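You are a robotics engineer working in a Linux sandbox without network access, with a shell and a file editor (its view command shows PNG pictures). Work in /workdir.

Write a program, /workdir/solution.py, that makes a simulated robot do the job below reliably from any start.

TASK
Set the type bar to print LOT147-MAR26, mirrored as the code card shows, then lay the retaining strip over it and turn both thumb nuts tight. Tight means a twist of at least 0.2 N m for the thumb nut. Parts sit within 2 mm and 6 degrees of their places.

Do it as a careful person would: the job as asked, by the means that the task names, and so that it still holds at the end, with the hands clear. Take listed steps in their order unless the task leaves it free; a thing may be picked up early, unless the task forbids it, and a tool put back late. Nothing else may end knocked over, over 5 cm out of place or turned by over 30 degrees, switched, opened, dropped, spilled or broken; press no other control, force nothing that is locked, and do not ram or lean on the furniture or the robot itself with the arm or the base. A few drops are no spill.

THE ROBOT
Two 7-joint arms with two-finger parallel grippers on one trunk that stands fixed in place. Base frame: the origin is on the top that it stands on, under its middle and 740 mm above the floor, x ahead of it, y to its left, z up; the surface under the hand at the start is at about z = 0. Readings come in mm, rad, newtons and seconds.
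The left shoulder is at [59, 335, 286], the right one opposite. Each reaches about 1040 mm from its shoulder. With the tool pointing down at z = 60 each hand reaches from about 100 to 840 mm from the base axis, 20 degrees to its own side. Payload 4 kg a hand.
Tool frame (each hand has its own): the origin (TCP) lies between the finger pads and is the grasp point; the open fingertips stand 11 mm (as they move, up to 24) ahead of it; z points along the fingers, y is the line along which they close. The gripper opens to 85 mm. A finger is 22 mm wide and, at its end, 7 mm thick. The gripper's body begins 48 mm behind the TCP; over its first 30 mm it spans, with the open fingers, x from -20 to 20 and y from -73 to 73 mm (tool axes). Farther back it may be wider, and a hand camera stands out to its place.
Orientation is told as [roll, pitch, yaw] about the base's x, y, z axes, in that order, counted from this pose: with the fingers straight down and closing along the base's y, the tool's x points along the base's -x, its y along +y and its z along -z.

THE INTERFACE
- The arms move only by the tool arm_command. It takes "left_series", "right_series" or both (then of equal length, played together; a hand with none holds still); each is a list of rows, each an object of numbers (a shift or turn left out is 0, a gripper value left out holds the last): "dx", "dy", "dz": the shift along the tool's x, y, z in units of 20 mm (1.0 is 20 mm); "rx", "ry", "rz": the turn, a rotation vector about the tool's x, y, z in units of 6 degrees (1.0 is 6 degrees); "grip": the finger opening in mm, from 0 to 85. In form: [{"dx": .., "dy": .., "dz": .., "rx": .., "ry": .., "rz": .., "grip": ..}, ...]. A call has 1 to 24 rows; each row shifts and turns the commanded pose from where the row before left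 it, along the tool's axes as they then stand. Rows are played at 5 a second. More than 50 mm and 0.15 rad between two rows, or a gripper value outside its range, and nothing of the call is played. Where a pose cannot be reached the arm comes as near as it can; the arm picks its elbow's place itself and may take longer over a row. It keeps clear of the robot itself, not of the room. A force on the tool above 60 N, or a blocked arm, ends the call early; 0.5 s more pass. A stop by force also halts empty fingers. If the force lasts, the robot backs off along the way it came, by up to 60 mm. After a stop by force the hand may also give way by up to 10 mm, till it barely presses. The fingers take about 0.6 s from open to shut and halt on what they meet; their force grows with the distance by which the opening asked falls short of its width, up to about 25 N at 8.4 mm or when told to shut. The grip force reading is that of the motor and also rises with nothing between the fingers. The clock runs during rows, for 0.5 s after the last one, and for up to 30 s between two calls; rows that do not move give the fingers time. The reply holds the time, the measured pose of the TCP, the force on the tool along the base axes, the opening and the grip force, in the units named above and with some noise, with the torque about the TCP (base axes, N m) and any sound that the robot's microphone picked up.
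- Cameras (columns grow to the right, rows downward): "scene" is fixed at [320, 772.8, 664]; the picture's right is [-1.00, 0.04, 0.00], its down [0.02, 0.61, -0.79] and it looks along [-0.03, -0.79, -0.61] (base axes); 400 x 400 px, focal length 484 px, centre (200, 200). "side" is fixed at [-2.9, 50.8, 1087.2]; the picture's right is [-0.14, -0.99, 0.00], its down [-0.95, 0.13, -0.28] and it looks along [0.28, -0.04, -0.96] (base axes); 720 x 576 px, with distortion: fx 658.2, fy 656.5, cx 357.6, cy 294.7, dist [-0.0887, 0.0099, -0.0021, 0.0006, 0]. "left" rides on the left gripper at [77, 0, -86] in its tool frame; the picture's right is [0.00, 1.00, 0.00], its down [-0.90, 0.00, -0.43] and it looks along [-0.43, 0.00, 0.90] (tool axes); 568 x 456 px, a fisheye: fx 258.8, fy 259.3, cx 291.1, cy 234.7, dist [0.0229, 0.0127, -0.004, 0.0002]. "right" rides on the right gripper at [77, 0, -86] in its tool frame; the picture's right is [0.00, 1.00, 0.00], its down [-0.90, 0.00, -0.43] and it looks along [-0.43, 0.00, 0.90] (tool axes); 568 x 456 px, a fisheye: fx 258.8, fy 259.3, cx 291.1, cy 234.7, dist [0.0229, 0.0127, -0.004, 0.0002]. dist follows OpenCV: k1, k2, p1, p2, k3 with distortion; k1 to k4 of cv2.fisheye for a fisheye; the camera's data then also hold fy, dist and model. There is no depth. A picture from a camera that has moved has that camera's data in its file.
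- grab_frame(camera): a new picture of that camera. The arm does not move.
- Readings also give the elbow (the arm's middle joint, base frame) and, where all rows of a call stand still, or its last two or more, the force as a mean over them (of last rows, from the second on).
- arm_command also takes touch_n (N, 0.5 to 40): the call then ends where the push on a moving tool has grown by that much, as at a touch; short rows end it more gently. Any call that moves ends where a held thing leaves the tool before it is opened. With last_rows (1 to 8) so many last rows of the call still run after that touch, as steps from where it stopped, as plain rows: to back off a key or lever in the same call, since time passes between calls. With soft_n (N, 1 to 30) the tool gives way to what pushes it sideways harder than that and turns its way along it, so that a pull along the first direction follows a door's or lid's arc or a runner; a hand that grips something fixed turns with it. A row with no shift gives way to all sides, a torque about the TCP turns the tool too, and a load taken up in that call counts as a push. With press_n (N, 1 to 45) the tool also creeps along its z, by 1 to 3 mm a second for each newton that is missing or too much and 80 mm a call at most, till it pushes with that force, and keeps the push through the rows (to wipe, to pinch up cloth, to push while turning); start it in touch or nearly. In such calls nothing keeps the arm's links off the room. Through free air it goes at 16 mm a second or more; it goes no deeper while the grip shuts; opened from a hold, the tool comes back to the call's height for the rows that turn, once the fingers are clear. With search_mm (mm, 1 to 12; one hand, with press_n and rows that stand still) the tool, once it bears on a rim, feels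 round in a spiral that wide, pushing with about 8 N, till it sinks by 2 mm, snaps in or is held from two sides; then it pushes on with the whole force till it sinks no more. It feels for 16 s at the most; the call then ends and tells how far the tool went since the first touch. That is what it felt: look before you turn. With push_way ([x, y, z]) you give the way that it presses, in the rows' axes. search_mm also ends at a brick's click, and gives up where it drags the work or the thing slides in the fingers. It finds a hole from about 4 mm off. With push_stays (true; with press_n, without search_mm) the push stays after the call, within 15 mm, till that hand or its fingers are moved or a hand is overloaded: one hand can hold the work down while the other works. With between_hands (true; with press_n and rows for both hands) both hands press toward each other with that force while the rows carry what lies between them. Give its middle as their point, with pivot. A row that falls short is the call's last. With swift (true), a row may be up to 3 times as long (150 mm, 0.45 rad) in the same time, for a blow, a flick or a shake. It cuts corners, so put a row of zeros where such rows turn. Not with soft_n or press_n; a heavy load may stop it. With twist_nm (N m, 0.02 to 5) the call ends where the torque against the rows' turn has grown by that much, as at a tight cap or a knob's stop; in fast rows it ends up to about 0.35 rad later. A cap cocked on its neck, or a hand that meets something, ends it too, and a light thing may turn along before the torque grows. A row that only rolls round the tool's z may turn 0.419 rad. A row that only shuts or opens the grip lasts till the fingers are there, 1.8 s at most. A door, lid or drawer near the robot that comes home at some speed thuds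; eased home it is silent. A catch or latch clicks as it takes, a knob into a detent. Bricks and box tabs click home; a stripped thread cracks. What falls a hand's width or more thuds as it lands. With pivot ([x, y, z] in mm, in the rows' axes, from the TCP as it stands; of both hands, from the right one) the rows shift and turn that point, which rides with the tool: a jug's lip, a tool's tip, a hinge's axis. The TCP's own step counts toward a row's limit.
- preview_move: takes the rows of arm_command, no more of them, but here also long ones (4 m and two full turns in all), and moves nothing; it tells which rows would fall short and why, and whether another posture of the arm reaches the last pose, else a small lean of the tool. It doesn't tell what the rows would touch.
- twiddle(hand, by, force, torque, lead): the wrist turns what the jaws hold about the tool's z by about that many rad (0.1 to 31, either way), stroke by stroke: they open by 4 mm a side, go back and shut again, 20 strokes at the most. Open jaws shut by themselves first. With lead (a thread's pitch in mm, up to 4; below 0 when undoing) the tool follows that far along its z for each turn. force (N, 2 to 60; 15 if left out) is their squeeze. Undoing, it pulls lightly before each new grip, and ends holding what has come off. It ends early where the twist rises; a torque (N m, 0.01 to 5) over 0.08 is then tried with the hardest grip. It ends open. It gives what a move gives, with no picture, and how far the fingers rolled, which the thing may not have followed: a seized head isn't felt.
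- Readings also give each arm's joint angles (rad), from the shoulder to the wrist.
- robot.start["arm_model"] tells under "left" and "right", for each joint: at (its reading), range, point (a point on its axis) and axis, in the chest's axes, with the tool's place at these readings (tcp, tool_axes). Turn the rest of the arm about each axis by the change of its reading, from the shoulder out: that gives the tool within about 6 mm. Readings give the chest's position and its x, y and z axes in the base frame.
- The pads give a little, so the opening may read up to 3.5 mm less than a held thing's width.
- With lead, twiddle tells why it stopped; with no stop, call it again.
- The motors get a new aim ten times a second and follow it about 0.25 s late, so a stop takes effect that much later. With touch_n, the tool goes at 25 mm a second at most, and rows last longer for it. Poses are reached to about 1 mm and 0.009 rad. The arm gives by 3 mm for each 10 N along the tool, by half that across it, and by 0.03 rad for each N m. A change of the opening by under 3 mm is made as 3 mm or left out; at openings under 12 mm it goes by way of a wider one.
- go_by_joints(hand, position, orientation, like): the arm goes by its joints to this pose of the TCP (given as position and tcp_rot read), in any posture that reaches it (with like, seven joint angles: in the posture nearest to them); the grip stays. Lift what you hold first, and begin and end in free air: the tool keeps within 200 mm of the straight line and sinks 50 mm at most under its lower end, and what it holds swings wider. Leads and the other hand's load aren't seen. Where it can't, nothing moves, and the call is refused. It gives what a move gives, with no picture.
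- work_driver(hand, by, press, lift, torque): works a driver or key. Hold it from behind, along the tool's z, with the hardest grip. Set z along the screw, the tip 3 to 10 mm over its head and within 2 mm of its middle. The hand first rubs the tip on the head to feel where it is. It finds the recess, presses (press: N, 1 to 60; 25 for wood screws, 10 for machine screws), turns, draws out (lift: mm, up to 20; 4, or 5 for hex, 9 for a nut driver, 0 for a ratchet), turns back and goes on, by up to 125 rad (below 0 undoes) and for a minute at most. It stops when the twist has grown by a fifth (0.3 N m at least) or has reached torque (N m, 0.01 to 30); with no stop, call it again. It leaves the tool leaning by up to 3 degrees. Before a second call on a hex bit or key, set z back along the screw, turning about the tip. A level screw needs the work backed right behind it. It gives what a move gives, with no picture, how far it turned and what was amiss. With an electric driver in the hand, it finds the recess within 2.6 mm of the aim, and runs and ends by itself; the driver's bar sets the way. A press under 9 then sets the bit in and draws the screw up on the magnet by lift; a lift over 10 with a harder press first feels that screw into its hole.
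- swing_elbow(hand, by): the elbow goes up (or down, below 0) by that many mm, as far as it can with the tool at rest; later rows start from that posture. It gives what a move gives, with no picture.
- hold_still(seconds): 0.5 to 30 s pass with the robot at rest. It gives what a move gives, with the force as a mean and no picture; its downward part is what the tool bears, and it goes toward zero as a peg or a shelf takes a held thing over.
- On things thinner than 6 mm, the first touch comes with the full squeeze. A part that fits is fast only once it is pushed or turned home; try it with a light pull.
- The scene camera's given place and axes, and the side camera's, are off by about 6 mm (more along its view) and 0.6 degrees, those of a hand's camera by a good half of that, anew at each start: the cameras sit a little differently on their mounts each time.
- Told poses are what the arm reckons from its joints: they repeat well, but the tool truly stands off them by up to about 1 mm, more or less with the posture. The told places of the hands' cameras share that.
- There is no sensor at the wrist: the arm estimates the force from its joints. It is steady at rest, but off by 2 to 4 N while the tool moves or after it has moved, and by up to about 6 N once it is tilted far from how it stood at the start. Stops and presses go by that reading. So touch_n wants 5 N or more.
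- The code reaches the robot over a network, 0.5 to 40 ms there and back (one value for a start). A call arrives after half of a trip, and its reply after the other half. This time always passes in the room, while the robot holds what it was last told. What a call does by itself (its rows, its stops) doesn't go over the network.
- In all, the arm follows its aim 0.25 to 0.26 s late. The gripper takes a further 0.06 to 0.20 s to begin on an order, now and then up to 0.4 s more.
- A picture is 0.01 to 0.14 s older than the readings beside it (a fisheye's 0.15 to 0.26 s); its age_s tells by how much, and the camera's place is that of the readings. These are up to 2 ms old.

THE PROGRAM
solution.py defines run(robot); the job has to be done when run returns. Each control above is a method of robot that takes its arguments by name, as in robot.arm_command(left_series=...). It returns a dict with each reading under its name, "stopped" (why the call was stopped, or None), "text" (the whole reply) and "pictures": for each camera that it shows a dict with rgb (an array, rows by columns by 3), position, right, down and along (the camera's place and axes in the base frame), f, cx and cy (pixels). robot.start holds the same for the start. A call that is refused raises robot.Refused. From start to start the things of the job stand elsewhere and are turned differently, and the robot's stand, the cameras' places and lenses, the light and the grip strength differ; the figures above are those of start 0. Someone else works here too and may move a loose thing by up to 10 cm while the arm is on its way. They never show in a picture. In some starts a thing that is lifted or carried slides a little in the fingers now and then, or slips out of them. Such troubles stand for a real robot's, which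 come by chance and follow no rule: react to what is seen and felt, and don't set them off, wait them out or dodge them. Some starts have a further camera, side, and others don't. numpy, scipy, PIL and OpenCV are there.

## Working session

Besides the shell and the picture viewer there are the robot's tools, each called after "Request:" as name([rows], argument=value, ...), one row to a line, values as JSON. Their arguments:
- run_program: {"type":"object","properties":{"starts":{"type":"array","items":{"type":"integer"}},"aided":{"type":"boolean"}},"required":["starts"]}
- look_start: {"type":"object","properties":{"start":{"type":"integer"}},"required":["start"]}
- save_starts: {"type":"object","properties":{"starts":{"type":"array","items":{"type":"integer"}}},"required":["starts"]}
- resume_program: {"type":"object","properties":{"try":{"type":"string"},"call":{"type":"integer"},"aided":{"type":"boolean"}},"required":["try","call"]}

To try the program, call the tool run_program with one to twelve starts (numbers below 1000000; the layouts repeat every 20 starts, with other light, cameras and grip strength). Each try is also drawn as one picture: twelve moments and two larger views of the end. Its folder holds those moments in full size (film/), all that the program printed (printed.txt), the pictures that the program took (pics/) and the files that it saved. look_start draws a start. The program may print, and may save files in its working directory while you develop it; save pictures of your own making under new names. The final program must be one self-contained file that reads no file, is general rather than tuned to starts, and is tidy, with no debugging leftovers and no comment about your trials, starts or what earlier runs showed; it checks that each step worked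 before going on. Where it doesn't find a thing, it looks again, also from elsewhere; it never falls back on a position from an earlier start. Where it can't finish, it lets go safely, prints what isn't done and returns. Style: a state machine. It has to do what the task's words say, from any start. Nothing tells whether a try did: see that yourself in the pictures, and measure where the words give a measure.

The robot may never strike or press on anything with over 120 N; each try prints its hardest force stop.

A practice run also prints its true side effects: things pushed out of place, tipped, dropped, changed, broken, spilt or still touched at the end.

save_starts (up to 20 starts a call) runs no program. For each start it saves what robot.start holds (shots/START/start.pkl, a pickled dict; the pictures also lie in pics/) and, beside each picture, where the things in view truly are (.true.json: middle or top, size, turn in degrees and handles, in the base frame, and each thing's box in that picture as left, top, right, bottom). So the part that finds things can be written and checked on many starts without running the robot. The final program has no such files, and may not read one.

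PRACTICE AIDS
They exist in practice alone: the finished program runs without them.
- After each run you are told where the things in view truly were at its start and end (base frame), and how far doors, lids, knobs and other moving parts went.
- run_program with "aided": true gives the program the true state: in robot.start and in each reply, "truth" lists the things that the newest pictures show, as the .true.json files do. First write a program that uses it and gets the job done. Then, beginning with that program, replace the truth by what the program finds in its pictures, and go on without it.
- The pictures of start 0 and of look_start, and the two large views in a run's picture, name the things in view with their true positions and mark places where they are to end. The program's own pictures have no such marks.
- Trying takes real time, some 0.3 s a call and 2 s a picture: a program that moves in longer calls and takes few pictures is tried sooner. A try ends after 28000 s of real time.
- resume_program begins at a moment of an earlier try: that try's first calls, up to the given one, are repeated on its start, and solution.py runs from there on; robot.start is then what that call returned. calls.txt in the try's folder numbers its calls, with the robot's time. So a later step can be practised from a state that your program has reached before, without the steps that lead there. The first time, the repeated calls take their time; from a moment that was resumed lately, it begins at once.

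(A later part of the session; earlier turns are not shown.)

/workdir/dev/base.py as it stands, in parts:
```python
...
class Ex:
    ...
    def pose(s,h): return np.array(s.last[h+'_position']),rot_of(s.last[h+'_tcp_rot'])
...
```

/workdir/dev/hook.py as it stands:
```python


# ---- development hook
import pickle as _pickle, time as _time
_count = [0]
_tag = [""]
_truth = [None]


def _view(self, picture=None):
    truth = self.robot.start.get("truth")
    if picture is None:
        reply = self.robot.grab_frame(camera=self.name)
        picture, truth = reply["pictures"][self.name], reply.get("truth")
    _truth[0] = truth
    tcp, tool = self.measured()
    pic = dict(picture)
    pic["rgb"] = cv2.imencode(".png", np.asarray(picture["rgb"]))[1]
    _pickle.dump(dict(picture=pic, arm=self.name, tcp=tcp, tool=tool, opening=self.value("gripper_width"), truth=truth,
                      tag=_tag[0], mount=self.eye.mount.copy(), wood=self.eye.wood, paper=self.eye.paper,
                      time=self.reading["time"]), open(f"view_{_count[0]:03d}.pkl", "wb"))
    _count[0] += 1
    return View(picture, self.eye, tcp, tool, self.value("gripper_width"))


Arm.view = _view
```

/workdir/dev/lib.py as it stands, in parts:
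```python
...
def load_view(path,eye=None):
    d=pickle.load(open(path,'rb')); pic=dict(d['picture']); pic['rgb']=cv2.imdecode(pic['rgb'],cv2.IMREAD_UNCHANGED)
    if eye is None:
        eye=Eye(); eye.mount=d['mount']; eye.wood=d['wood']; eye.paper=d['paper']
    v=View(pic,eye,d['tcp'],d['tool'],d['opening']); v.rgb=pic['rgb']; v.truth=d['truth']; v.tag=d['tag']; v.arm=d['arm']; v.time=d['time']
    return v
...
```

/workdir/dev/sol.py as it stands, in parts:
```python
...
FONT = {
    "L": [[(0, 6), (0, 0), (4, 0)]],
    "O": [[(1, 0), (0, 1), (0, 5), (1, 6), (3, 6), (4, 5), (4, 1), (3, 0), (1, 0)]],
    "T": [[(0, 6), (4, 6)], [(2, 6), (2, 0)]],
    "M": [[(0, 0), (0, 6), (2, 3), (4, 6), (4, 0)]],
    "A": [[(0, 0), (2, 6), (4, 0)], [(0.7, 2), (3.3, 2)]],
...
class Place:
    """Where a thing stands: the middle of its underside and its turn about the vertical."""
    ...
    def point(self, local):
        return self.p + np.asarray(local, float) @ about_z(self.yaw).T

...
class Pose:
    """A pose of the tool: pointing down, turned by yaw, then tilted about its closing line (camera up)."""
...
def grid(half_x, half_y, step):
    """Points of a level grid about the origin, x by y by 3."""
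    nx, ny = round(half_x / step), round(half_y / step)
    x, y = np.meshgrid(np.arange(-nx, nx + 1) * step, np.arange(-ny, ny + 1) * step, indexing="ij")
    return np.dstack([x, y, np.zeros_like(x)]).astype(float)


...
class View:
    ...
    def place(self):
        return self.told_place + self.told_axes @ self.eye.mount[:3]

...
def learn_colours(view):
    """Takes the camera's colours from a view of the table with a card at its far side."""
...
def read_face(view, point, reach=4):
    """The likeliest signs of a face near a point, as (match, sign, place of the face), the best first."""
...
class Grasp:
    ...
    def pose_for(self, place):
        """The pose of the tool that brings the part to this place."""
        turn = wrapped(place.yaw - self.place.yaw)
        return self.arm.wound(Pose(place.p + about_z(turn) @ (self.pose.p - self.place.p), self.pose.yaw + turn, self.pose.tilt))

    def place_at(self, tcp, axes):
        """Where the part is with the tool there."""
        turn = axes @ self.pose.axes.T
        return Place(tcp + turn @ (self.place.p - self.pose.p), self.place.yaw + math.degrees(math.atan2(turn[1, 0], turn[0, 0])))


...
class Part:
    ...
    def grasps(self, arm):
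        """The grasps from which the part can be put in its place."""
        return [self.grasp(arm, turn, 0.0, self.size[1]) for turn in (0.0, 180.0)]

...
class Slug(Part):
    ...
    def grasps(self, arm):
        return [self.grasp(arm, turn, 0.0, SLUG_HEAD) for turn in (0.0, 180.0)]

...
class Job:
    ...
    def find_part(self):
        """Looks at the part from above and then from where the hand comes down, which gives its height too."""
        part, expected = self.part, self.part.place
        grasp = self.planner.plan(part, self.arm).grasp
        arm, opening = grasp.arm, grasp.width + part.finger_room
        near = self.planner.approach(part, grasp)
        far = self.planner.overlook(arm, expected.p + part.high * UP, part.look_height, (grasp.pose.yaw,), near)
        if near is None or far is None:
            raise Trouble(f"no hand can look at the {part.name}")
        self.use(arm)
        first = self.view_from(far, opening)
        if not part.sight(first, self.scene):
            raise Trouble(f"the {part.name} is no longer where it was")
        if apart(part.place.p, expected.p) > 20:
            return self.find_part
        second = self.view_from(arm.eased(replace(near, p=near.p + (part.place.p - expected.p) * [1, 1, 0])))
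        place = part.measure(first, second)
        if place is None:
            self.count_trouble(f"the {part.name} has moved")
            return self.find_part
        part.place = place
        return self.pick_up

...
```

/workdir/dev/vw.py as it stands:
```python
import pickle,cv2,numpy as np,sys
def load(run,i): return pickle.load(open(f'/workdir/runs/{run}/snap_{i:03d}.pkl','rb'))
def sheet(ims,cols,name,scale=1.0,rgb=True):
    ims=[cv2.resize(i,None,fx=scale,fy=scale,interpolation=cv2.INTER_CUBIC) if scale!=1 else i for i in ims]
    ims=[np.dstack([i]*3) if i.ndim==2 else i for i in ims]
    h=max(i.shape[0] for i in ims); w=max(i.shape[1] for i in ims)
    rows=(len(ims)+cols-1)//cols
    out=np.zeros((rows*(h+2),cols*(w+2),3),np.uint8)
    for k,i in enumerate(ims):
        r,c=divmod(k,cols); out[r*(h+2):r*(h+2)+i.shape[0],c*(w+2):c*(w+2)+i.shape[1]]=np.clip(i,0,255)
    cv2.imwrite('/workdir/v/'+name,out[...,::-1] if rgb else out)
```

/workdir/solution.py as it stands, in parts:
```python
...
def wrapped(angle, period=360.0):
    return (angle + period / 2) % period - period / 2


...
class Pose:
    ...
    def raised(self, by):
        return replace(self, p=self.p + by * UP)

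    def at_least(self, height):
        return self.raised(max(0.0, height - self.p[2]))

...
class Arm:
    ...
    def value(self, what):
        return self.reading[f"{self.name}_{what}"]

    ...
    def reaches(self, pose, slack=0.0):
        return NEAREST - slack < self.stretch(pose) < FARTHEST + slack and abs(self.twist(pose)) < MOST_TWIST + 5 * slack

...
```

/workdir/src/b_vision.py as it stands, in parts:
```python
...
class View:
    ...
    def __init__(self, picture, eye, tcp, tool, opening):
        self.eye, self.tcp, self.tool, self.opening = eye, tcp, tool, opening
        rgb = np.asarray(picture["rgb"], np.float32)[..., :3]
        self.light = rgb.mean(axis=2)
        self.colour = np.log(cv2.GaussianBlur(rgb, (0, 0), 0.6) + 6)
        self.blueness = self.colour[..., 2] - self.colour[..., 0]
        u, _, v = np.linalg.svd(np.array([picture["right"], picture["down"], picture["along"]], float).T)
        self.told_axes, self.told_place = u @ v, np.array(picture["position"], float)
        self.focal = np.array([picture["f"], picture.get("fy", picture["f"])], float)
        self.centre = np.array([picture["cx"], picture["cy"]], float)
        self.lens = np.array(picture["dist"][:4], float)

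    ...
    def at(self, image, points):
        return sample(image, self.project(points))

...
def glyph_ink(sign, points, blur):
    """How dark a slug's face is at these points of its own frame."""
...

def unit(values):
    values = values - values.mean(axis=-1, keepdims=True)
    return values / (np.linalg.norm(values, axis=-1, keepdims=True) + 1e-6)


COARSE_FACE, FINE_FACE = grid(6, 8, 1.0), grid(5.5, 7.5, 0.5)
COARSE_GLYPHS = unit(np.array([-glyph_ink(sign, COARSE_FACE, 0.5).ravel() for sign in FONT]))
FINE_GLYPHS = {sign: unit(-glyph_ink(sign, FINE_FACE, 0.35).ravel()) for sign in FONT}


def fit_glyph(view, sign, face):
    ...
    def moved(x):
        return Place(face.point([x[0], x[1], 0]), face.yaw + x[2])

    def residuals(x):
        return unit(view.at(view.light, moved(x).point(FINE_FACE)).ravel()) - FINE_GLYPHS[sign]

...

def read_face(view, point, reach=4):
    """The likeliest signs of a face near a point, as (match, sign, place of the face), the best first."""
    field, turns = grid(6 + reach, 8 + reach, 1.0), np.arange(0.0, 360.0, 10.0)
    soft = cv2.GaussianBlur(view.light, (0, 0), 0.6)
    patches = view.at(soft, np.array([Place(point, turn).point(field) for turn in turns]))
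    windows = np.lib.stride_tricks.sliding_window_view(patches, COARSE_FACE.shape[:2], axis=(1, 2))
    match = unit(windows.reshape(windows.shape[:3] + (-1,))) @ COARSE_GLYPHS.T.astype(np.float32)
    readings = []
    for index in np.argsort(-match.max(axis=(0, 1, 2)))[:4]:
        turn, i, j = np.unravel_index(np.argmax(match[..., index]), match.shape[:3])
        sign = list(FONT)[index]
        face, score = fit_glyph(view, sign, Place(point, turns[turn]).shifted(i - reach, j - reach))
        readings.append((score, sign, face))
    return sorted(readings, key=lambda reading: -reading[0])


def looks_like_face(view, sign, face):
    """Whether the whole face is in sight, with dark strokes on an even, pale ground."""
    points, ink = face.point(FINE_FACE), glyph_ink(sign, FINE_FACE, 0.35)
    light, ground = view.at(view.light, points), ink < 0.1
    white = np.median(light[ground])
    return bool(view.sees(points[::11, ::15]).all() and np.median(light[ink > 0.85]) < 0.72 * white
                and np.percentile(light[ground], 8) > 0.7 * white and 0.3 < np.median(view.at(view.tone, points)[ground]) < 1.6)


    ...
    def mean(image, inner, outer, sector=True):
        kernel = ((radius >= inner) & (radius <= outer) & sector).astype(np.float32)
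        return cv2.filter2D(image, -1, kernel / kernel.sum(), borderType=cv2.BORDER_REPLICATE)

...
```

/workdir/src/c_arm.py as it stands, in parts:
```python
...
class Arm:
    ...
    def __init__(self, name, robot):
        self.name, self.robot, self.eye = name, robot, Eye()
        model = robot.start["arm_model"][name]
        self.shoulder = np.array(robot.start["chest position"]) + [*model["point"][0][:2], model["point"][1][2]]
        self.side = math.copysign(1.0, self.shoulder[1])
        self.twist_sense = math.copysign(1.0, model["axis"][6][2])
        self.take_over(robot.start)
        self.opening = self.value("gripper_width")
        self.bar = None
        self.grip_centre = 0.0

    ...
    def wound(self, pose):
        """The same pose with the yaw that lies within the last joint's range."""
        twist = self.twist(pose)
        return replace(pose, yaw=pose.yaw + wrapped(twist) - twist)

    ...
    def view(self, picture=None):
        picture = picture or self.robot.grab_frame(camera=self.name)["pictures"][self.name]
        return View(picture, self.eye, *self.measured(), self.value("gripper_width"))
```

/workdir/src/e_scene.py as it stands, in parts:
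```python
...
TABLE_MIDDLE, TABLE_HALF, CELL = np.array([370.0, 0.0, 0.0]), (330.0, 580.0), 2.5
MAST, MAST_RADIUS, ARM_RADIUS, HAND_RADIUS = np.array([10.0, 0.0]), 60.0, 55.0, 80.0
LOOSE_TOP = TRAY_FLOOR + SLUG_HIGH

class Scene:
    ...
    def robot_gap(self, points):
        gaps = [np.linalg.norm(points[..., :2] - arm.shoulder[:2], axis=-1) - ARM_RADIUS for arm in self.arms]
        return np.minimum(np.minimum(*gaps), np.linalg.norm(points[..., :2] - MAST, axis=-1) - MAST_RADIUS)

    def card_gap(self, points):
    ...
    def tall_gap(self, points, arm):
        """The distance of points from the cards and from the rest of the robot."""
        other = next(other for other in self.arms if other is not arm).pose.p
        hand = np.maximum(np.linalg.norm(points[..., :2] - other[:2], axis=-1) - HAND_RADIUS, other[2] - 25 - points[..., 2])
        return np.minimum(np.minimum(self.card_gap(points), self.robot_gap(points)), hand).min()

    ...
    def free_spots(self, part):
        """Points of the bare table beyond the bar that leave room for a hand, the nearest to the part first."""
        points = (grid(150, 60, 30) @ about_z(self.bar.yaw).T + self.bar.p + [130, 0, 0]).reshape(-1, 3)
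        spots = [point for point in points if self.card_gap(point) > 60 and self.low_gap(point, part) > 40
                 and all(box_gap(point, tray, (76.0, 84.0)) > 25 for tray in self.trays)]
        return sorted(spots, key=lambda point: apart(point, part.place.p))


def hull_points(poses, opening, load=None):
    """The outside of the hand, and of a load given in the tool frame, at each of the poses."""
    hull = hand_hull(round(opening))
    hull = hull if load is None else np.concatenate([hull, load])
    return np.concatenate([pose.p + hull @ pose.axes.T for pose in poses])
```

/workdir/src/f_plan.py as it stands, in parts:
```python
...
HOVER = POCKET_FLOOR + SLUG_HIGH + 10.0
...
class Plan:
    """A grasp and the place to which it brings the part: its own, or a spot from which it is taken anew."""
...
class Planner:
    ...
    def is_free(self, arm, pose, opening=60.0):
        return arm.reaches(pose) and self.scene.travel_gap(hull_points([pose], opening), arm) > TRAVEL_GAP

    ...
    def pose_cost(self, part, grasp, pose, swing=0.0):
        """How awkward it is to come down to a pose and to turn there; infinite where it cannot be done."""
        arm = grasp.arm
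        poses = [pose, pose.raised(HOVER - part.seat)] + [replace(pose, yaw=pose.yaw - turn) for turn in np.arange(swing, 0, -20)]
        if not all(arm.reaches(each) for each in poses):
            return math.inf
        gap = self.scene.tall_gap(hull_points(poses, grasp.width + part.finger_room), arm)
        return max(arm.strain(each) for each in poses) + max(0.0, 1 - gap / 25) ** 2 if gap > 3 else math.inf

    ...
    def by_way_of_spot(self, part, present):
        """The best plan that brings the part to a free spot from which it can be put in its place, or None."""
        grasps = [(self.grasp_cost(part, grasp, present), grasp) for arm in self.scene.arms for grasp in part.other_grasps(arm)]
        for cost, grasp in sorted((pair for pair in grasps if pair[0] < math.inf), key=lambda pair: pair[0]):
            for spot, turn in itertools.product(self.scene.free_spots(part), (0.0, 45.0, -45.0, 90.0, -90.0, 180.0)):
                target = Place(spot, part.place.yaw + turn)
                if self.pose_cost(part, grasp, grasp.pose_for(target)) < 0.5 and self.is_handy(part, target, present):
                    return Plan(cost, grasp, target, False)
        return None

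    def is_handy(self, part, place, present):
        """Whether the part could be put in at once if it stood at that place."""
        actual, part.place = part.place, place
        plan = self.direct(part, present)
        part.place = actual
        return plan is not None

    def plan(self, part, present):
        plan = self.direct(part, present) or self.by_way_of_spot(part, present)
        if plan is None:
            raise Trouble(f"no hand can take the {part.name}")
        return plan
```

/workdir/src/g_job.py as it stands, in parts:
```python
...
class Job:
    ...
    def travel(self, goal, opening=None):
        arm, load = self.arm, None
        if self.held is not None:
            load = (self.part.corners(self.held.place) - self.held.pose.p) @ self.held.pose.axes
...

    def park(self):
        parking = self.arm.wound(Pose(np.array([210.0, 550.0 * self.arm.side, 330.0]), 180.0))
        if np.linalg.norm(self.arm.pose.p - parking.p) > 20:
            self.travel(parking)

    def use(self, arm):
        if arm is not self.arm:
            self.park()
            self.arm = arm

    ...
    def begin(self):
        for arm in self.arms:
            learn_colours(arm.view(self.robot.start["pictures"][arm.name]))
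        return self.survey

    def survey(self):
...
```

```bash
cd /workdir; python - <<'E'
p='/workdir/src/e_scene.py'; s=open(p).read()
s=s.replace('''        """The distance of points from the cards and from the rest of the robot."""
        other = next(other for other in self.arms if other is not arm).pose.p
''','''        """The distance of points from the cards and from the rest of the robot, with its other hand parked."""
        other = next(other for other in self.arms if other is not arm).parking.p
''')
open(p,'w').write(s)
p='/workdir/src/c_arm.py'; s=open(p).read()
s=s.replace('''        self.bar = None
''','''        self.parking = self.wound(Pose(np.array([210.0, 550.0 * self.side, 330.0]), 180.0))
        self.bar = None
''')
open(p,'w').write(s)
p='/workdir/src/g_job.py'; s=open(p).read()
s=s.replace('''        parking = self.arm.wound(Pose(np.array([210.0, 550.0 * self.arm.side, 330.0]), 180.0))
        if np.linalg.norm(self.arm.pose.p - parking.p) > 20:
            self.travel(parking)
''','''        if np.linalg.norm(self.arm.pose.p - self.arm.parking.p) > 20:
            self.travel(self.arm.parking)
''')
s=s.replace('''            learn_colours(arm.view(self.robot.start["pictures"][arm.name]))
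''','''            learn_colours(arm.view(self.robot.start["pictures"][arm.name]))
        self.use(self.arms[1])
''')
open(p,'w').write(s)
p='/workdir/src/f_plan.py'; s=open(p).read()
s=s.replace('''        for cost, grasp in sorted((pair for pair in grasps if pair[0] < math.inf), key=lambda pair: pair[0]):
            for spot, turn in itertools.product(self.scene.free_spots(part), (0.0, 45.0, -45.0, 90.0, -90.0, 180.0)):
                target = Place(spot, part.place.yaw + turn)
                if self.pose_cost(part, grasp, grasp.pose_for(target)) < 0.5 and self.is_handy(part, target, present):
                    return Plan(cost, grasp, target, False)
        return None
''','''        grasps = sorted((pair for pair in grasps if pair[0] < math.inf), key=lambda pair: pair[0])
        for spot, turn in itertools.product(self.scene.free_spots(part)[:6] if grasps else [], (0.0, 180.0, 90.0, -90.0)):
            target = Place(spot, self.scene.bar.yaw + turn)
            for cost, grasp in grasps[:3] if self.is_handy(part, target, present) else []:
                if self.pose_cost(part, grasp, grasp.pose_for(target)) < 0.5:
                    return Plan(cost, grasp, target, False)
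        return None
''')
open(p,'w').write(s)
E
cd dev; python tplan.py
```

```text
0 1s 928 L:l-17>-20 O:l-19>-21 T:l103>-22 1:l-72>-23 4:r9>-28t-15* 4:r54>27 7:r10>26 -:l-93>-26 M:l-85>-27 A:l-97>-29 R:r-104>22 2:l-13>148c1.1 6:l-87>-34 ret:l-45>-25 rig:l-102>16 lef:l-9>-2
1 1s 1067 L:r-42>-124c1.1 O:r-27>-89t-15* O:r-105>-127 T:l105>-23 1:l-71>-24 4:r-26>-135 7:l-90>-25 -:l-89>-26 M:l-83>-27 A:l-91>-28 R:r-35>62t-15* R:r75>35 2:r-20>51t-30* 2:r75>34 6:l-83>-32 ret:l-42>-25 rig:r72>67t-15* rig:l-4>15 lef:l-8>1
2 1s 914 L:r84>47 O:r76>45 T:l115>-25 1:l-64>-26 4:r94>39 7:l-80>-28 -:l-81>-29 M:l-75>-30 A:l-82>-32 R:r-99>31 2:r-104>30 6:l-75>-36 ret:l-45>-28 rig:l-18>13 lef:l18>-4
3 1s 870 L:l1>-18 O:l-1>-19 T:l142>-20 1:l-41>-20 4:r22>-25t-15* 4:r57>31 7:l-50>-22 -:l-54>-23 M:l-51>-24 A:l-50>-25 R:l2>154c1.0 2:l6>153c1.1 6:l-50>-29 ret:l-41>-22 rig:l0>18 lef:l42>4
4 1s 948 L:r98>47 O:r92>45 T:l101>-25 1:l-75>-26 4:r110>39 7:l-93>-28 -:l-90>-29 M:l-86>-30 A:l-94>-32 R:r-85>31 2:r-88>30 6:l-86>-36 ret:l-45>-28 rig:l20>13 lef:r47>62
5 1s 1026 L:r61>57t-15* L:l-24>-17 O:l-45>-17c1.1 T:l138>-18c1.0 1:l-45>-18 4:r5>-13t-15* 4:r72>37 7:r18>35 -:r31>33 M:l-56>-21 A:r24>29 R:r-108>28 2:l140>-24c1.0 6:l-56>-25 ret:l-38>-20 rig:l-26>19 lef:l-26>8
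6 1s 903 L:r74>41 O:l-26>-27 T:l97>-28 1:l-79>-29 4:l-21>-30 7:l-97>-31 -:l-93>-33 M:l-90>-34 A:l-97>-36 R:r-111>28 2:r-118>27 6:l-89>-41 ret:l-49>-32 rig:l-50>11 lef:l-42>-10
7 1s 937 L:l-22>-23 O:l-24>-24 T:l101>-25c1.0 1:l-74>-26 4:l-20>-27 7:l-3>25t-15* 7:l-58>-28 -:l-94>-30 M:l-87>-32 A:l-99>-33 R:r-116>19 2:l-19>142c1.1 6:l-88>-40 ret:l-50>-29 rig:l24>14 lef:r94>52c1.0
8 1s 909 L:r102>56 O:r97>53 T:l118>-23 1:l-61>-24 4:r114>45 7:l-76>-25 -:l-77>-26 M:l-72>-27 A:l-78>-28 R:r-82>35 2:r-84>34 6:l-72>-32 ret:l-42>-25 rig:l16>15 lef:l-13>1
9 1s 959 L:r112>47 O:r109>45 T:l109>-25 1:l-69>-26 4:r126>39 7:l-85>-28 -:l-84>-29 M:l-80>-30 A:l-85>-31 R:r-73>31 2:r-72>30 6:l-79>-36 ret:l-45>-28 rig:r124>88 lef:r109>62
10 1s 989 L:r77>47 O:r66>45 T:l80>-25 1:l-92>-26 4:r-1>-41t-15* 4:r42>39 7:l-115>-28 -:l-110>-29 M:l-105>-30 A:l-116>-32 R:r-108>31 2:r-114>30 6:l-105>-36 ret:l-45>-28 rig:r87>88 lef:r133>62
11 1s 930 L:r100>47 O:r94>45 T:r34>-137 1:l-55>-26 4:r112>39 7:r27>37 -:l-75>-29 M:l-67>-30 A:r32>32 R:r-84>31 2:r-86>30 6:l-68>-36 ret:l-45>-28 rig:l-4>13 lef:l-13>-4
12 1s 971 L:r71>47 O:r61>45 T:l114>-25 1:l-64>-26 4:r78>39 7:l-79>-28 -:l-79>-29 M:l-75>-30 A:l-80>-32 R:r-112>31 2:r-118>30 6:l-74>-36 ret:l-45>-28 rig:l49>13 lef:r50>62
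13 1s 927 L:r121>47 O:r119>45 T:l105>-25 1:l-71>-26 4:r134>39 7:l-91>-28 -:l-91>-29 M:l-84>-30 A:l-94>-31 R:r-63>31 2:r-61>30 6:l-85>-36 ret:l-45>-28 rig:l-61>13 lef:l-34>-4
14 1s 839 L:l-10>-18 O:l-12>-19 T:l129>-20 1:l-52>-20 4:r18>-33t-15* 4:r49>31 7:l-64>-22 -:l-66>-23 M:l-62>-24 A:l-65>-25 R:l-9>154c1.0 2:l-6>153c1.2 6:l-61>-29 ret:l-41>-22 rig:l-28>18 !!left thumb nut:look True False
15 1s 974 L:r2>-21t-15* L:r62>39 O:l-23>-19 T:l119>-20 1:l-60>-20 4:r17>-21t-15* 4:r62>31 7:l-76>-22 -:l-78>-23 M:l-72>-24 A:l-78>-25 R:l-20>154c1.1 2:l-17>153c1.2 6:l-72>-29 ret:l-41>-22 rig:l33>18 lef:l-109>4
16 1s 890 L:l-4>-14 O:l-6>-15 T:l107>-15 1:l-69>-16 4:l-4>-17 7:r13>18 -:l-89>-18 M:l-82>-19 A:l-92>-20 R:l-3>159c1.1 2:l1>157c1.3 6:l-83>-24 ret:l-41>-18 rig:l-24>22 lef:r-19>48
17 1s 953 L:r107>47 O:r103>45 T:r38>-137 1:l-46>-26 4:r120>39 7:r31>37 -:r42>35 M:l-57>-30 A:r35>32 R:r-78>31 2:r-78>30 6:l-58>-36 ret:l-45>-28 rig:r120>88 lef:r67>62
18 1s 983 L:r95>35 O:l-3>-30 T:l100>-31 1:l-76>-33 4:r111>30 7:l-93>-36 -:l-91>-37 M:l-87>-39 A:l-94>-41 R:r-90>25 2:l4>134 6:l93>132 ret:l-54>-36 rig:l-22>8 lef:r50>57
19 1s 928 L:l22>-18 O:l19>-19 T:l111>-20 1:l-66>-20 4:r-25>-100t-15* 4:r62>31 7:l-83>-22 -:l-82>-23 M:l-77>-24 A:l-84>-25 R:l25>154c1.0 2:l27>153c1.2 6:l-77>-29 ret:l-41>-22 rig:l-109>18 lef:r18>56
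```

```bash
cd /workdir; python - <<'E'
p='/workdir/src/e_scene.py'; s=open(p).read()
s=s.replace('''MAST, MAST_RADIUS, ARM_RADIUS, HAND_RADIUS = np.array([10.0, 0.0]), 60.0, 55.0, 80.0
''','''MAST_COLUMNS, ARM_RADIUS, HAND_RADIUS = [((10.0, 0.0), 60.0, 150.0), ((-10.0, 0.0), 45.0, np.inf)], 55.0, 80.0
''')
s=s.replace('''        gaps = [np.linalg.norm(points[..., :2] - arm.shoulder[:2], axis=-1) - ARM_RADIUS for arm in self.arms]
        return np.minimum(np.minimum(*gaps), np.linalg.norm(points[..., :2] - MAST, axis=-1) - MAST_RADIUS)
''','''        columns = MAST_COLUMNS + [(arm.shoulder[:2], ARM_RADIUS, np.inf) for arm in self.arms]
        return np.min([np.maximum(np.linalg.norm(points[..., :2] - middle, axis=-1) - radius, points[..., 2] - top)
                       for middle, radius, top in columns], axis=0)
''')
open(p,'w').write(s)
p='/workdir/src/f_plan.py'; s=open(p).read()
s=s.replace('''        arm = grasp.arm
        poses = [pose, pose.raised(HOVER - part.seat)] + [replace(pose, yaw=pose.yaw - turn) for turn in np.arange(swing, 0, -20)]
        if not all(arm.reaches(each) for each in poses):
            return math.inf
        gap = self.scene.tall_gap(hull_points(poses, grasp.width + part.finger_room), arm)
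''','''        arm, opening = grasp.arm, grasp.width + part.finger_room
        poses = [pose] + [replace(pose, yaw=pose.yaw - turn) for turn in np.arange(swing, 0, -20)]
        if not all(arm.reaches(each) for each in poses) or not self.is_free(arm, pose.at_least(120.0), opening):
            return math.inf
        gap = self.scene.tall_gap(hull_points(poses, opening), arm)
''')
open(p,'w').write(s)
E
cat >> dev/hook.py <<'E'
_log = open("log.txt", "w")


def log(*a):
    print(*a, file=_log, flush=True)


def _f(x, n=1):
    if isinstance(x, Place):
        return f"{np.round(x.p, n).tolist()}@{x.yaw:.{n}f}"
    if isinstance(x, Pose):
        return f"{np.round(x.p, n).tolist()}@{x.yaw:.{n}f}" + (f"t{x.tilt:.0f}" if abs(x.tilt) > 1 else "")
    return str(x)


_NAMES = dict(zip('LOT147-MAR2635F', 'letter l,letter o,letter t,figure one,figure four,figure seven,dash,letter m,letter a,letter r,figure two,figure six,figure three,figure five,letter f'.split(',')))


def _true(part):
    key = _NAMES[part.sign] + " slug" if isinstance(part, Slug) else "strip" if isinstance(part, Strip) else "nut"
    return [(t["centre"], t["yaw"], t.get("tilt")) for t in _truth[0] or [] if key in t["name"]]


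class _Spy:
    def __init__(self, robot):
        self._r, self.start, self.Refused, self.n = robot, robot.start, robot.Refused, 0

    def __getattr__(self, name):
        def call(**kw):
            self.n += 1
            r = getattr(self._r, name)(**kw)
            if name != "grab_frame":
                h = kw.get("hand") or ("left" if "left_series" in kw else "right")
                extra = {k: v for k, v in r.items() if not k.startswith(("left_", "right_", "chest", "text", "time", "stopped", "pictures", "truth")) and "joints allow" not in k}
                q = r[h + "_joint angles"]
                if r["stopped"] or extra or "touch_n" in kw or max(abs(q[0]), abs(q[2]), abs(q[6])) > 2.9 or r[h + "_elbow"][2] < 500:
                    log("      call", self.n, name, h[0], r[h + "_position"], "F", r[h + "_ft_force"], "w", r[h + "_gripper_width"], (r["stopped"] or "")[:150].replace("the force on the tool changed by as much as was asked; the commanded pose now lies on the row's line, as far along as the tool got", "TOUCH"), extra or "",
                        ("q", q, r[h + "_elbow"]) if max(abs(q[0]), abs(q[2]), abs(q[6])) > 2.9 or r[h + "_elbow"][2] < 500 else "")
            return r
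        return call


def _wrap(name):
    inner = getattr(Job, name)

    def state(self):
        _tag[0] = name + ":" + (self.part.name if self.part else "")
        n0, v0, c0 = self.robot.n, _count[0], _time.process_time()
        before = self.held
        try:
            return inner(self)
        except Exception as e:
            log("   !!", repr(e))
            raise
        finally:
            more = ""
            if name == "calibrate":
                more = [(a.name, np.round(a.eye.mount * [1, 1, 1, 57.3, 57.3, 57.3], 2).tolist(), _f(a.bar, 2)) for a in self.arms]
            if name == "survey":
                more = f"bar {_f(self.scene.bar)} strip {_f(self.scene.strip.place)} nuts {[_f(n.place) for n in self.scene.nuts]} specks {len(self.scene.specks)}"
            if name == "search":
                more = "".join(s for s, p in self.scene.slugs.items() if p.place is not None) + f" specks {len(self.scene.specks)}"
            if name in ("find_part", "check_seat"):
                more = f"{_f(self.part.place)} true {_true(self.part)}"
            if name == "check_seat" and self.part.place is not None:
                more += f" off {np.round(self.part.place.p - self.plan.target.p, 2).tolist()}"
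            if name == "pick_up" and self.plan:
                more = f"{_f(self.plan.grasp.pose)} final {self.plan.final} w {self.arm.value('gripper_width')}"
            if name == "carry" and self.held is not None and before is not None:
                e = before.place_at(self.held.pose.p, self.held.pose.axes)
                more = f"{_f(self.held.pose)} in hand {np.round((self.held.place.p - e.p) @ self.held.pose.axes, 2).tolist()} {wrapped(self.held.place.yaw - e.yaw):.1f} true {_true(self.part)}"
            log(f"{n0} v{v0} t{self.arm.reading['time']:.0f} c{_time.process_time() - c0:.0f}", self.arm.name[0], _tag[0], more)
    state.__name__ = name
    setattr(Job, name, state)


for _name in "survey calibrate search find_part pick_up carry put_in check_seat set_down run_down finish".split():
    _wrap(_name)


def run(robot):
    Job(_Spy(robot)).run()
E
cat > mk.sh <<'E'
#!/bin/bash
cd /workdir
if [ "$1" = final ]; then cat src/[a-y]_*.py > solution.py; else cat src/[a-y]_*.py dev/hook.py $1 > solution.py; fi
mkdir -p /tmp/chk; cd /tmp/chk; PYTHONDONTWRITEBYTECODE=1 PYTHONPATH=/workdir python -c "import solution" && wc -l /workdir/solution.py; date
E
chmod +x mk.sh; ./mk.sh; cd dev; python tplan.py 14 1 5
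```

```text
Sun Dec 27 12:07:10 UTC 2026
14 1s 902 L:l-10>-18 O:l-12>-19 T:l129>-20 1:l-52>-20 4:r18>-33t-15* 4:r49>31 7:l-64>-22 -:l-66>-23 M:l-62>-24 A:l-65>-25 R:l-9>154c1.0 2:l-6>153c1.2 6:l-61>-29 ret:l-41>-22 rig:l-28>18 lef:l64>37t-15* lef:l16>4
1 2s 1067 L:r-42>-124c1.1 O:r-27>-89t-15* O:r-105>-127 T:l105>-23 1:l-71>-24 4:r-26>-135 7:l-90>-25 -:l-89>-26 M:l-83>-27 A:l-91>-28 R:r-35>62t-15* R:r75>35 2:r-20>51t-30* 2:r75>34 6:l-83>-32 ret:l-42>-25 rig:r72>67t-15* rig:l-4>15 lef:l-8>1
5 2s 1112 L:r61>57t-15* L:l-24>-17 O:r-15>-13t-15* O:l-24>-17 T:l138>-18c1.0 1:l-45>-18 4:r5>-13t-15* 4:r72>37 7:r18>35 -:r31>33 M:l-56>-21 A:r24>29 R:r-108>28 2:l140>-24c1.0 6:l-56>-25 ret:l-38>-20 rig:l-26>19 lef:l-26>8Traceback (most recent call last):
  File "<string>", line 1, in <module>
    import solution
  File "/workdir/solution.py", line 11, in <module>
    import cv2
ModuleNotFoundError: No module named 'cv2'
```

Request:
run_program(starts=[42], aided=true)

```text
start 42: the program ran to its end; ended at 182 s after 95 calls; force stops 0; side effects: lt one is still touched; picture: runs/013_start42/film.png
truly, at the start (base frame, mm): letter l slug middle [432.0, -302.0, 21.0], turned -91.0 degrees; letter o slug middle [374.0, -298.0, 21.0], turned -98.0 degrees; letter t slug middle [332.0, 203.0, 21.0], turned 89.0 degrees; figure one slug middle [388.0, 157.0, 21.0], turned -91.0 degrees; figure four slug middle [368.0, -386.0, 21.0], turned -96.0 degrees; figure seven slug middle [334.0, 247.0, 21.0], turned -96.0 degrees; dash slug middle [394.0, 289.0, 21.0], turned -87.0 degrees; letter m slug middle [390.0, 201.0, 21.0], turned -96.0 degrees; letter a slug middle [336.0, 291.0, 21.0], turned -89.0 degrees; letter r slug middle [434.0, -258.0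, 21.0], turned 91.0 degrees; figure two slug middle [377.0, -254.0, 21.0], turned 89.0 degrees; figure six slug middle [392.0, 245.0, 21.0], turned -89.0 degrees; retaining strip middle [445.0, -50.0, 16.0], turned -90.0 degrees; thumb nut middle [185.0, -247.0, 6.0], turned -26.0 degrees; thumb nut middle [250.0, -268.0, 6.0], turned 138.0 degrees; code card middle [614.0, 154.0, 133.0], turned -85.0 degrees
truly, at the end (base frame, mm): letter l slug middle [265.0, -144.0, 39.0], turned -90.0 degrees; letter o slug middle [265.0, -126.0, 39.0], turned -90.0 degrees; letter t slug middle [265.0, -110.0, 39.0], turned -90.0 degrees; figure one slug middle [265.0, -93.0, 83.0], turned -90.0 degrees; figure four slug middle [368.0, -386.0, 21.0], turned -96.0 degrees; figure seven slug middle [334.0, 247.0, 21.0], turned -96.0 degrees; dash slug middle [394.0, 289.0, 21.0], turned -87.0 degrees; letter m slug middle [390.0, 201.0, 21.0], turned -96.0 degrees; letter a slug middle [336.0, 291.0, 21.0], turned -89.0 degrees; letter r slug middle [434.0, -258.0, 21.0], turned 91.0 degrees; figure two slug middle [377.0, -254.0, 21.0], turned 89.0 degrees; figure six slug middle [392.0, 245.0, 21.0], turned -89.0 degrees; retaining strip middle [445.0, -50.0, 16.0], turned -90.0 degrees; thumb nut middle [185.0, -247.0, 6.0], turned -26.0 degrees; thumb nut middle [250.0, -268.0, 6.0], turned 138.0 degrees; strip rest middle [445.0, -50.0, 6.0], turned -90.0 degrees
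the slug 1 has shifted in the fingers
```

```bash
cd /workdir; sed -i 's/PYTHONPATH=\/workdir/PYTHONPATH=$PYTHONPATH:\/workdir/' mk.sh; cat runs/013_start42/log.txt
```

```text
2 v2 t21 c8 l survey: bar [265.0, -51.2, 0.0]@-90.0 strip [443.0, -53.6, 12.0]@-90.8 nuts ['[250.0, -271.5, 0.0]@-90.0', '[187.0, -250.5, 0.0]@-90.0'] specks 18
11 v6 t62 c9 r calibrate: [('left', [1.38, 0.51, -5.81, -0.06, 0.02, 0.06], '[264.4, -50.34, 0.0]@-90.04'), ('right', [-1.54, -0.07, -7.18, 0.08, 0.24, 0.18], '[264.86, -50.28, 0.0]@-90.00')]
28 v14 t74 c1 l search:slug L TMA-1367 specks 10
31 v15 t83 c2 r search:slug L LOTMARF-1234567 specks 3
34 v16 t89 c2 r find_part:slug L [431.0, -301.6, 4.0]@270.0 true [([432.0, -302.0, 21.0], -91.0, 0)]
      call 40 arm_command r [431.2, -298.1, 43.8] F [-0.6, 0.1, -1.6] w 34.0   
38 v18 t95 c0 r pick_up:slug L [431.0, -298.6, 43.9]@270.0 final True w 18.0
      call 43 arm_command r [265.0, -140.7, 105.5] F [-1.2, 0.1, -1.7] w 18.0   ('q', [2.911, -0.681, 1.81, 2.353, 0.939, 0.859, -0.195], [316.1, -377.0, 617.2])
42 v18 t98 c0 r carry:slug L [265.0, -140.7, 105.5]@269.9 in hand [-0.61, -0.57, -0.0] 1.3 true [([265.0, -144.0, 83.0], -90.0, 0)]
      call 45 arm_command r [265.2, -140.7, 78.1] F [-1.5, -0.9, -2.8] w 18.0   ('q', [3.0, -0.71, 1.944, 2.389, 1.061, 0.777, -0.307], [329.0, -353.8, 608.8])
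      call 46 arm_command r [265.2, -140.3, 72.1] F [-1.3, -1.0, -1.2] w 18.0 stopped in row 5 (right hand): the force on the tool changed by as much as was asked; the commanded pose now lies on the row's line, as far along as t  ('q', [3.021, -0.723, 1.969, 2.393, 1.091, 0.766, -0.332], [333.9, -349.2, 604.9])
      call 47 arm_command r [264.4, -140.2, 62.0] F [0.0, -0.6, 0.3] w 18.0 stopped in row 2 (right hand): it sank and bears again, or is held from two sides; the commanded pose is now the measured one {'the right tool went since the first touch': [-0.8, -0.1, 0.2]} ('q', [3.051, -0.742, 2.004, 2.416, 1.171, 0.744, -0.396], [340.0, -341.0, 600.0])
44 v19 t110 c0 r put_in:slug L 
      call 48 arm_command r [264.4, -140.2, 61.9] F [-0.9, -0.6, -0.4] w 28.1   ('q', [3.051, -0.742, 2.004, 2.416, 1.171, 0.744, -0.396], [340.0, -341.0, 600.0])
      call 49 arm_command r [263.5, -140.1, 92.2] F [-0.7, -0.3, -1.6] w 28.1   ('q', [2.962, -0.686, 1.869, 2.388, 1.021, 0.81, -0.283], [320.1, -363.2, 615.1])
      call 50 arm_command r [264.8, -140.4, 106.5] F [0.2, 0.0, -1.5] w 28.1   ('q', [2.911, -0.672, 1.808, 2.36, 0.944, 0.852, -0.229], [313.1, -376.1, 618.9])
47 v19 t113 c0 r check_seat:slug L [264.3, -143.6, 22.0]@269.3 true [([265.0, -144.0, 39.0], -90.0, 0)] off [-0.53, 0.2, 0.0]
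51 v20 t119 c2 r find_part:slug O [373.1, -298.4, 4.0]@-97.5 true [([374.0, -298.0, 21.0], -98.0, 0)]
      call 57 arm_command r [373.7, -295.2, 44.4] F [0.8, 0.2, -1.3] w 34.0   
55 v22 t125 c0 r pick_up:slug O [373.5, -295.4, 43.9]@262.5 final True w 18.0
      call 60 arm_command r [264.6, -123.7, 106.3] F [-1.5, -0.3, -1.3] w 18.0   ('q', [2.972, -0.681, 1.836, 2.323, 0.932, 0.857, -0.209], [318.0, -361.2, 617.1])
59 v22 t128 c0 r carry:slug O [264.6, -123.7, 106.3]@270.2 in hand [0.12, -0.42, 0.01] 0.4 true [([265.0, -127.0, 83.0], -90.0, 1)]
      call 62 arm_command r [264.4, -124.6, 78.3] F [1.4, -0.4, -0.2] w 18.0   ('q', [3.047, -0.724, 1.95, 2.356, 1.051, 0.789, -0.307], [334.9, -342.2, 604.9])
      call 63 arm_command r [265.0, -123.9, 62.1] F [0.7, -1.5, 0.7] w 18.0 stopped in row 10 (right hand): the force on the tool changed by as much as was asked; the commanded pose now lies on the row's line, as far along as   ('q', [3.054, -0.834, 1.911, 2.37, 1.178, 0.855, -0.436], [368.1, -343.0, 573.0])
61 v23 t133 c0 r put_in:slug O 
      call 64 arm_command r [265.0, -123.9, 62.1] F [0.7, -1.3, -0.2] w 28.1   ('q', [3.054, -0.834, 1.911, 2.37, 1.18, 0.855, -0.436], [368.1, -343.0, 573.0])
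      call 65 arm_command r [265.4, -123.9, 92.3] F [1.8, 0.0, -2.0] w 28.1   ('q', [2.985, -0.782, 1.801, 2.34, 1.049, 0.913, -0.34], [349.9, -362.9, 589.1])
      call 66 arm_command r [264.9, -124.3, 107.1] F [1.1, -0.2, -2.8] w 28.1   ('q', [2.95, -0.759, 1.745, 2.321, 0.99, 0.948, -0.298], [342.0, -372.1, 595.1])
63 v23 t136 c0 r check_seat:slug O [264.0, -126.6, 22.0]@-90.4 true [([265.0, -126.0, 39.0], -90.0, 0)] off [-0.81, 0.2, 0.0]
67 v24 t146 c2 l find_part:slug T [331.5, 202.5, 4.0]@88.5 true [([332.0, 203.0, 21.0], 89.0, 0)]
      call 74 arm_command l [331.3, 199.5, 43.9] F [1.1, 1.2, 2.5] w 34.4   
72 v26 t152 c0 l pick_up:slug T [331.5, 199.5, 43.9]@268.5 final True w 18.0
76 v26 t159 c0 l carry:slug T [264.0, -107.1, 106.6]@89.9 in hand [1.18, 0.28, -0.01] -0.2 true [([264.0, -111.0, 84.0], -90.0, 0)]
      call 81 arm_command l [265.3, -105.8, 62.0] F [-0.1, 1.1, 1.4] w 18.0 stopped in row 10 (left hand): the force on the tool changed by as much as was asked; the commanded pose now lies on the row's line, as far along as t  
79 v27 t164 c0 l put_in:slug T 
81 v27 t167 c0 l check_seat:slug T [264.6, -109.8, 22.0]@269.5 true [([265.0, -110.0, 39.0], -90.0, 0)] off [0.21, 0.02, 0.0]
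85 v28 t173 c2 l find_part:slug 1 [387.7, 157.1, 4.0]@268.6 true [([388.0, 157.0, 21.0], -91.0, 0)]
      call 91 arm_command l [387.5, 159.7, 43.7] F [0.4, 1.6, 1.3] w 34.0   
89 v30 t179 c0 l pick_up:slug 1 [387.8, 160.1, 43.9]@88.6 final True w 18.0
   !! Trouble('the slug 1 has shifted in the fingers')
93 v30 t182 c0 l carry:slug 1 [387.8, 160.1, 43.9]@88.6 in hand [0.0, 0.0, 0.0] 0.0 true [([265.0, -93.0, 83.0], -90.0, 0)]
```

```bash
cd /workdir; cat > dev/t6.py <<'E'
from lib import *
V=[load_view(f'/workdir/runs/013_start42/view_{i:03d}.pkl') for i in (28,29,30,26,27,18)]
sheet([v.rgb for v in V],3,'a.png')
v=V[2]
for r in read_face(v,np.array([265,-93,66+33.2])): print(round(r[0],3),r[1],r[2].p.round(1),round(r[2].yaw,1))
E
cd dev; python t6.py
```

```text
0.803 L [263.9 -88.9  99.2] 273.1
0.755 T [264.  -93.   99.2] 89.5
0.747 1 [264.  -93.1  99.2] 270.3
0.682 - [265.8 -93.2  99.2] 176.1
```

View /workdir/v/a.png

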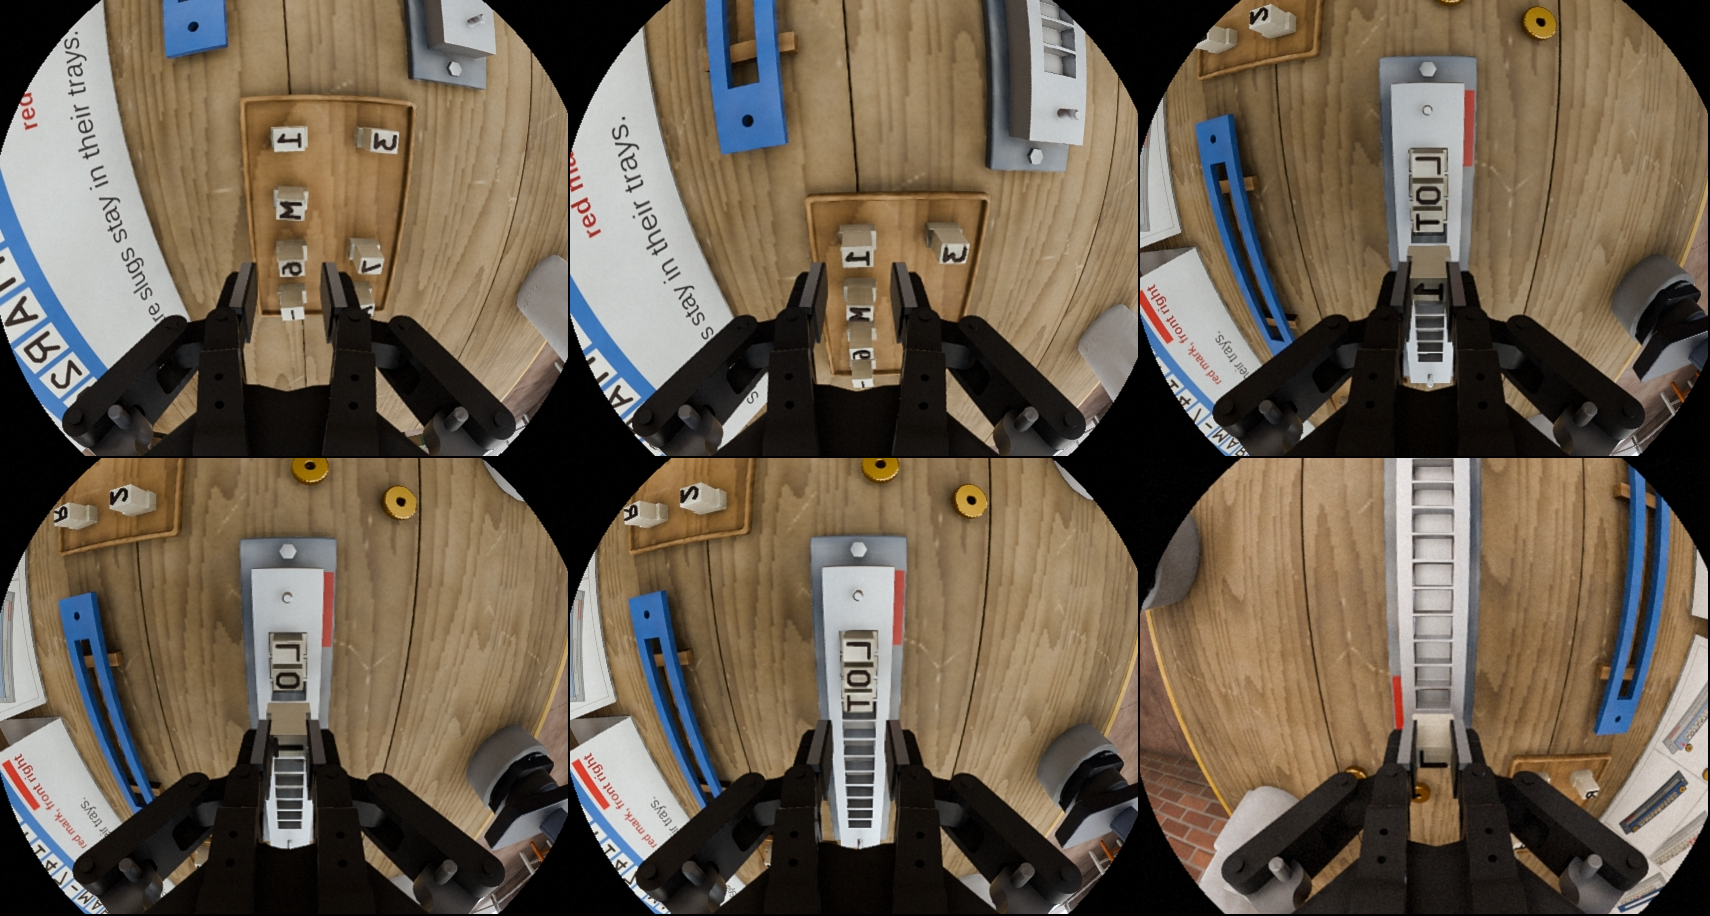

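```bash
cd /workdir; cat > dev/t6.py <<'E'
from lib import *
ims=[]
for i,sign,p in ((18,'L',(265,-143.5)),(22,'O',(264.8,-126.6)),(26,'T',(264,-110.5)),(30,'1',(264.5,-93))):
    v=load_view(f'/workdir/runs/013_start42/view_{i:03d}.pkl')
    P=Place(np.array([*p,v.tcp[2]-43.9+37.2]),-90).point(grid(14,14,0.1))
    im=v.at(v.light,P); ims.append(im/im.max()*255)
    im=v.at(np.log(v.light+4),P); ims.append((im-im.min())/np.ptp(im)*255)
    for r in read_face(v,P[140,140]): print(sign,round(r[0],3),r[1],r[2].p.round(2),round(r[2].yaw,1))
sheet(ims,4,'a.png')
E
python - <<'E'
p='/workdir/src/b_vision.py'; s=open(p).read()
s=s.replace('''def unit(values):
    values = values - values.mean(axis=-1, keepdims=True)
    return values / (np.linalg.norm(values, axis=-1, keepdims=True) + 1e-6)


COARSE_FACE, FINE_FACE = grid(6, 8, 1.0), grid(5.5, 7.5, 0.5)
COARSE_GLYPHS = unit(np.array([-glyph_ink(sign, COARSE_FACE, 0.5).ravel() for sign in FONT]))
FINE_GLYPHS = {sign: unit(-glyph_ink(sign, FINE_FACE, 0.35).ravel()) for sign in FONT}
''','''class Patch:
    """The points of a slug's face at which it is compared with the signs, whatever shadow lies across it."""

    def __init__(self, half_x, half_y, step, blur):
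        self.points = grid(half_x, half_y, step)
        x, y, _ = self.points.reshape(-1, 3).T
        self.shading = np.linalg.qr(np.array([x ** 0, x, y], np.float32).T)[0]
        self.glyphs = {sign: self.pattern(-glyph_ink(sign, self.points, blur).ravel()) for sign in FONT}

    def pattern(self, values):
        values = values - values @ self.shading @ self.shading.T
        return values / (np.linalg.norm(values, axis=-1, keepdims=True) + 1e-6)


COARSE, FINE = Patch(6, 8, 1.0, 0.5), Patch(5.5, 7.5, 0.5, 0.35)
''')
s=s.replace("return unit(view.at(view.light, moved(x).point(FINE_FACE)).ravel()) - FINE_GLYPHS[sign]","return FINE.pattern(view.at(view.log_light, moved(x).point(FINE.points)).ravel()) - FINE.glyphs[sign]")
s=s.replace("soft = cv2.GaussianBlur(view.light, (0, 0), 0.6)","soft = cv2.GaussianBlur(view.log_light, (0, 0), 0.6)")
s=s.replace("sliding_window_view(patches, COARSE_FACE.shape[:2], axis=(1, 2))","sliding_window_view(patches, COARSE.points.shape[:2], axis=(1, 2))")
s=s.replace("match = unit(windows.reshape(windows.shape[:3] + (-1,))) @ COARSE_GLYPHS.T.astype(np.float32)","match = COARSE.pattern(windows.reshape(windows.shape[:3] + (-1,))) @ np.float32([COARSE.glyphs[sign] for sign in signs]).T")
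s=s.replace("def read_face(view, point, reach=4):","def read_face(view, point, reach=4, signs=tuple(FONT), turns=tuple(range(0, 360, 10))):")
s=s.replace("    field, turns = grid(6 + reach, 8 + reach, 1.0), np.arange(0.0, 360.0, 10.0)\n","    field = grid(6 + reach, 8 + reach, 1.0)\n")
s=s.replace("        sign = list(FONT)[index]\n","        sign = signs[index]\n")
s=s.replace("points, ink = face.point(FINE_FACE), glyph_ink(sign, FINE_FACE, 0.35)","points, ink = face.point(FINE.points), glyph_ink(sign, FINE.points, 0.35)")
s=s.replace("        self.colour = ","        self.log_light = np.log(self.light + 15)\n        self.colour = ")
open(p,'w').write(s)
E
cd dev; python t6.py
```

```text
L 0.933 - [ 266.11 -148.46   98.8 ] 179.6
L 0.916 L [ 264.42 -144.39   98.8 ] 270.0
L 0.854 1 [ 264.59 -148.23   98.8 ] 270.3
L 0.792 7 [ 263.81 -147.07   98.8 ] 70.7
O 0.941 O [ 264.19 -126.64   99.6 ] 90.9
O 0.743 1 [ 264.71 -122.64   99.6 ] 271.8
O 0.733 - [ 264.58 -122.6    99.6 ] -1.2
O 0.73 T [ 264.07 -122.85   99.6 ] 272.4
T 0.921 - [ 261.69 -111.19   99.9 ] -0.6
T 0.91 T [ 263.71 -111.11   99.9 ] 270.2
T 0.823 1 [ 263.55 -111.23   99.9 ] 93.5
T 0.793 7 [ 264.11 -112.43   99.9 ] 251.4
1 0.853 T [263.94 -93.04  99.4 ] 88.6
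1 0.834 1 [264.08 -93.12  99.4 ] 269.8
1 0.779 - [265.72 -93.27  99.4 ] -3.1
1 0.749 L [263.89 -89.19  99.4 ] 271.7
```

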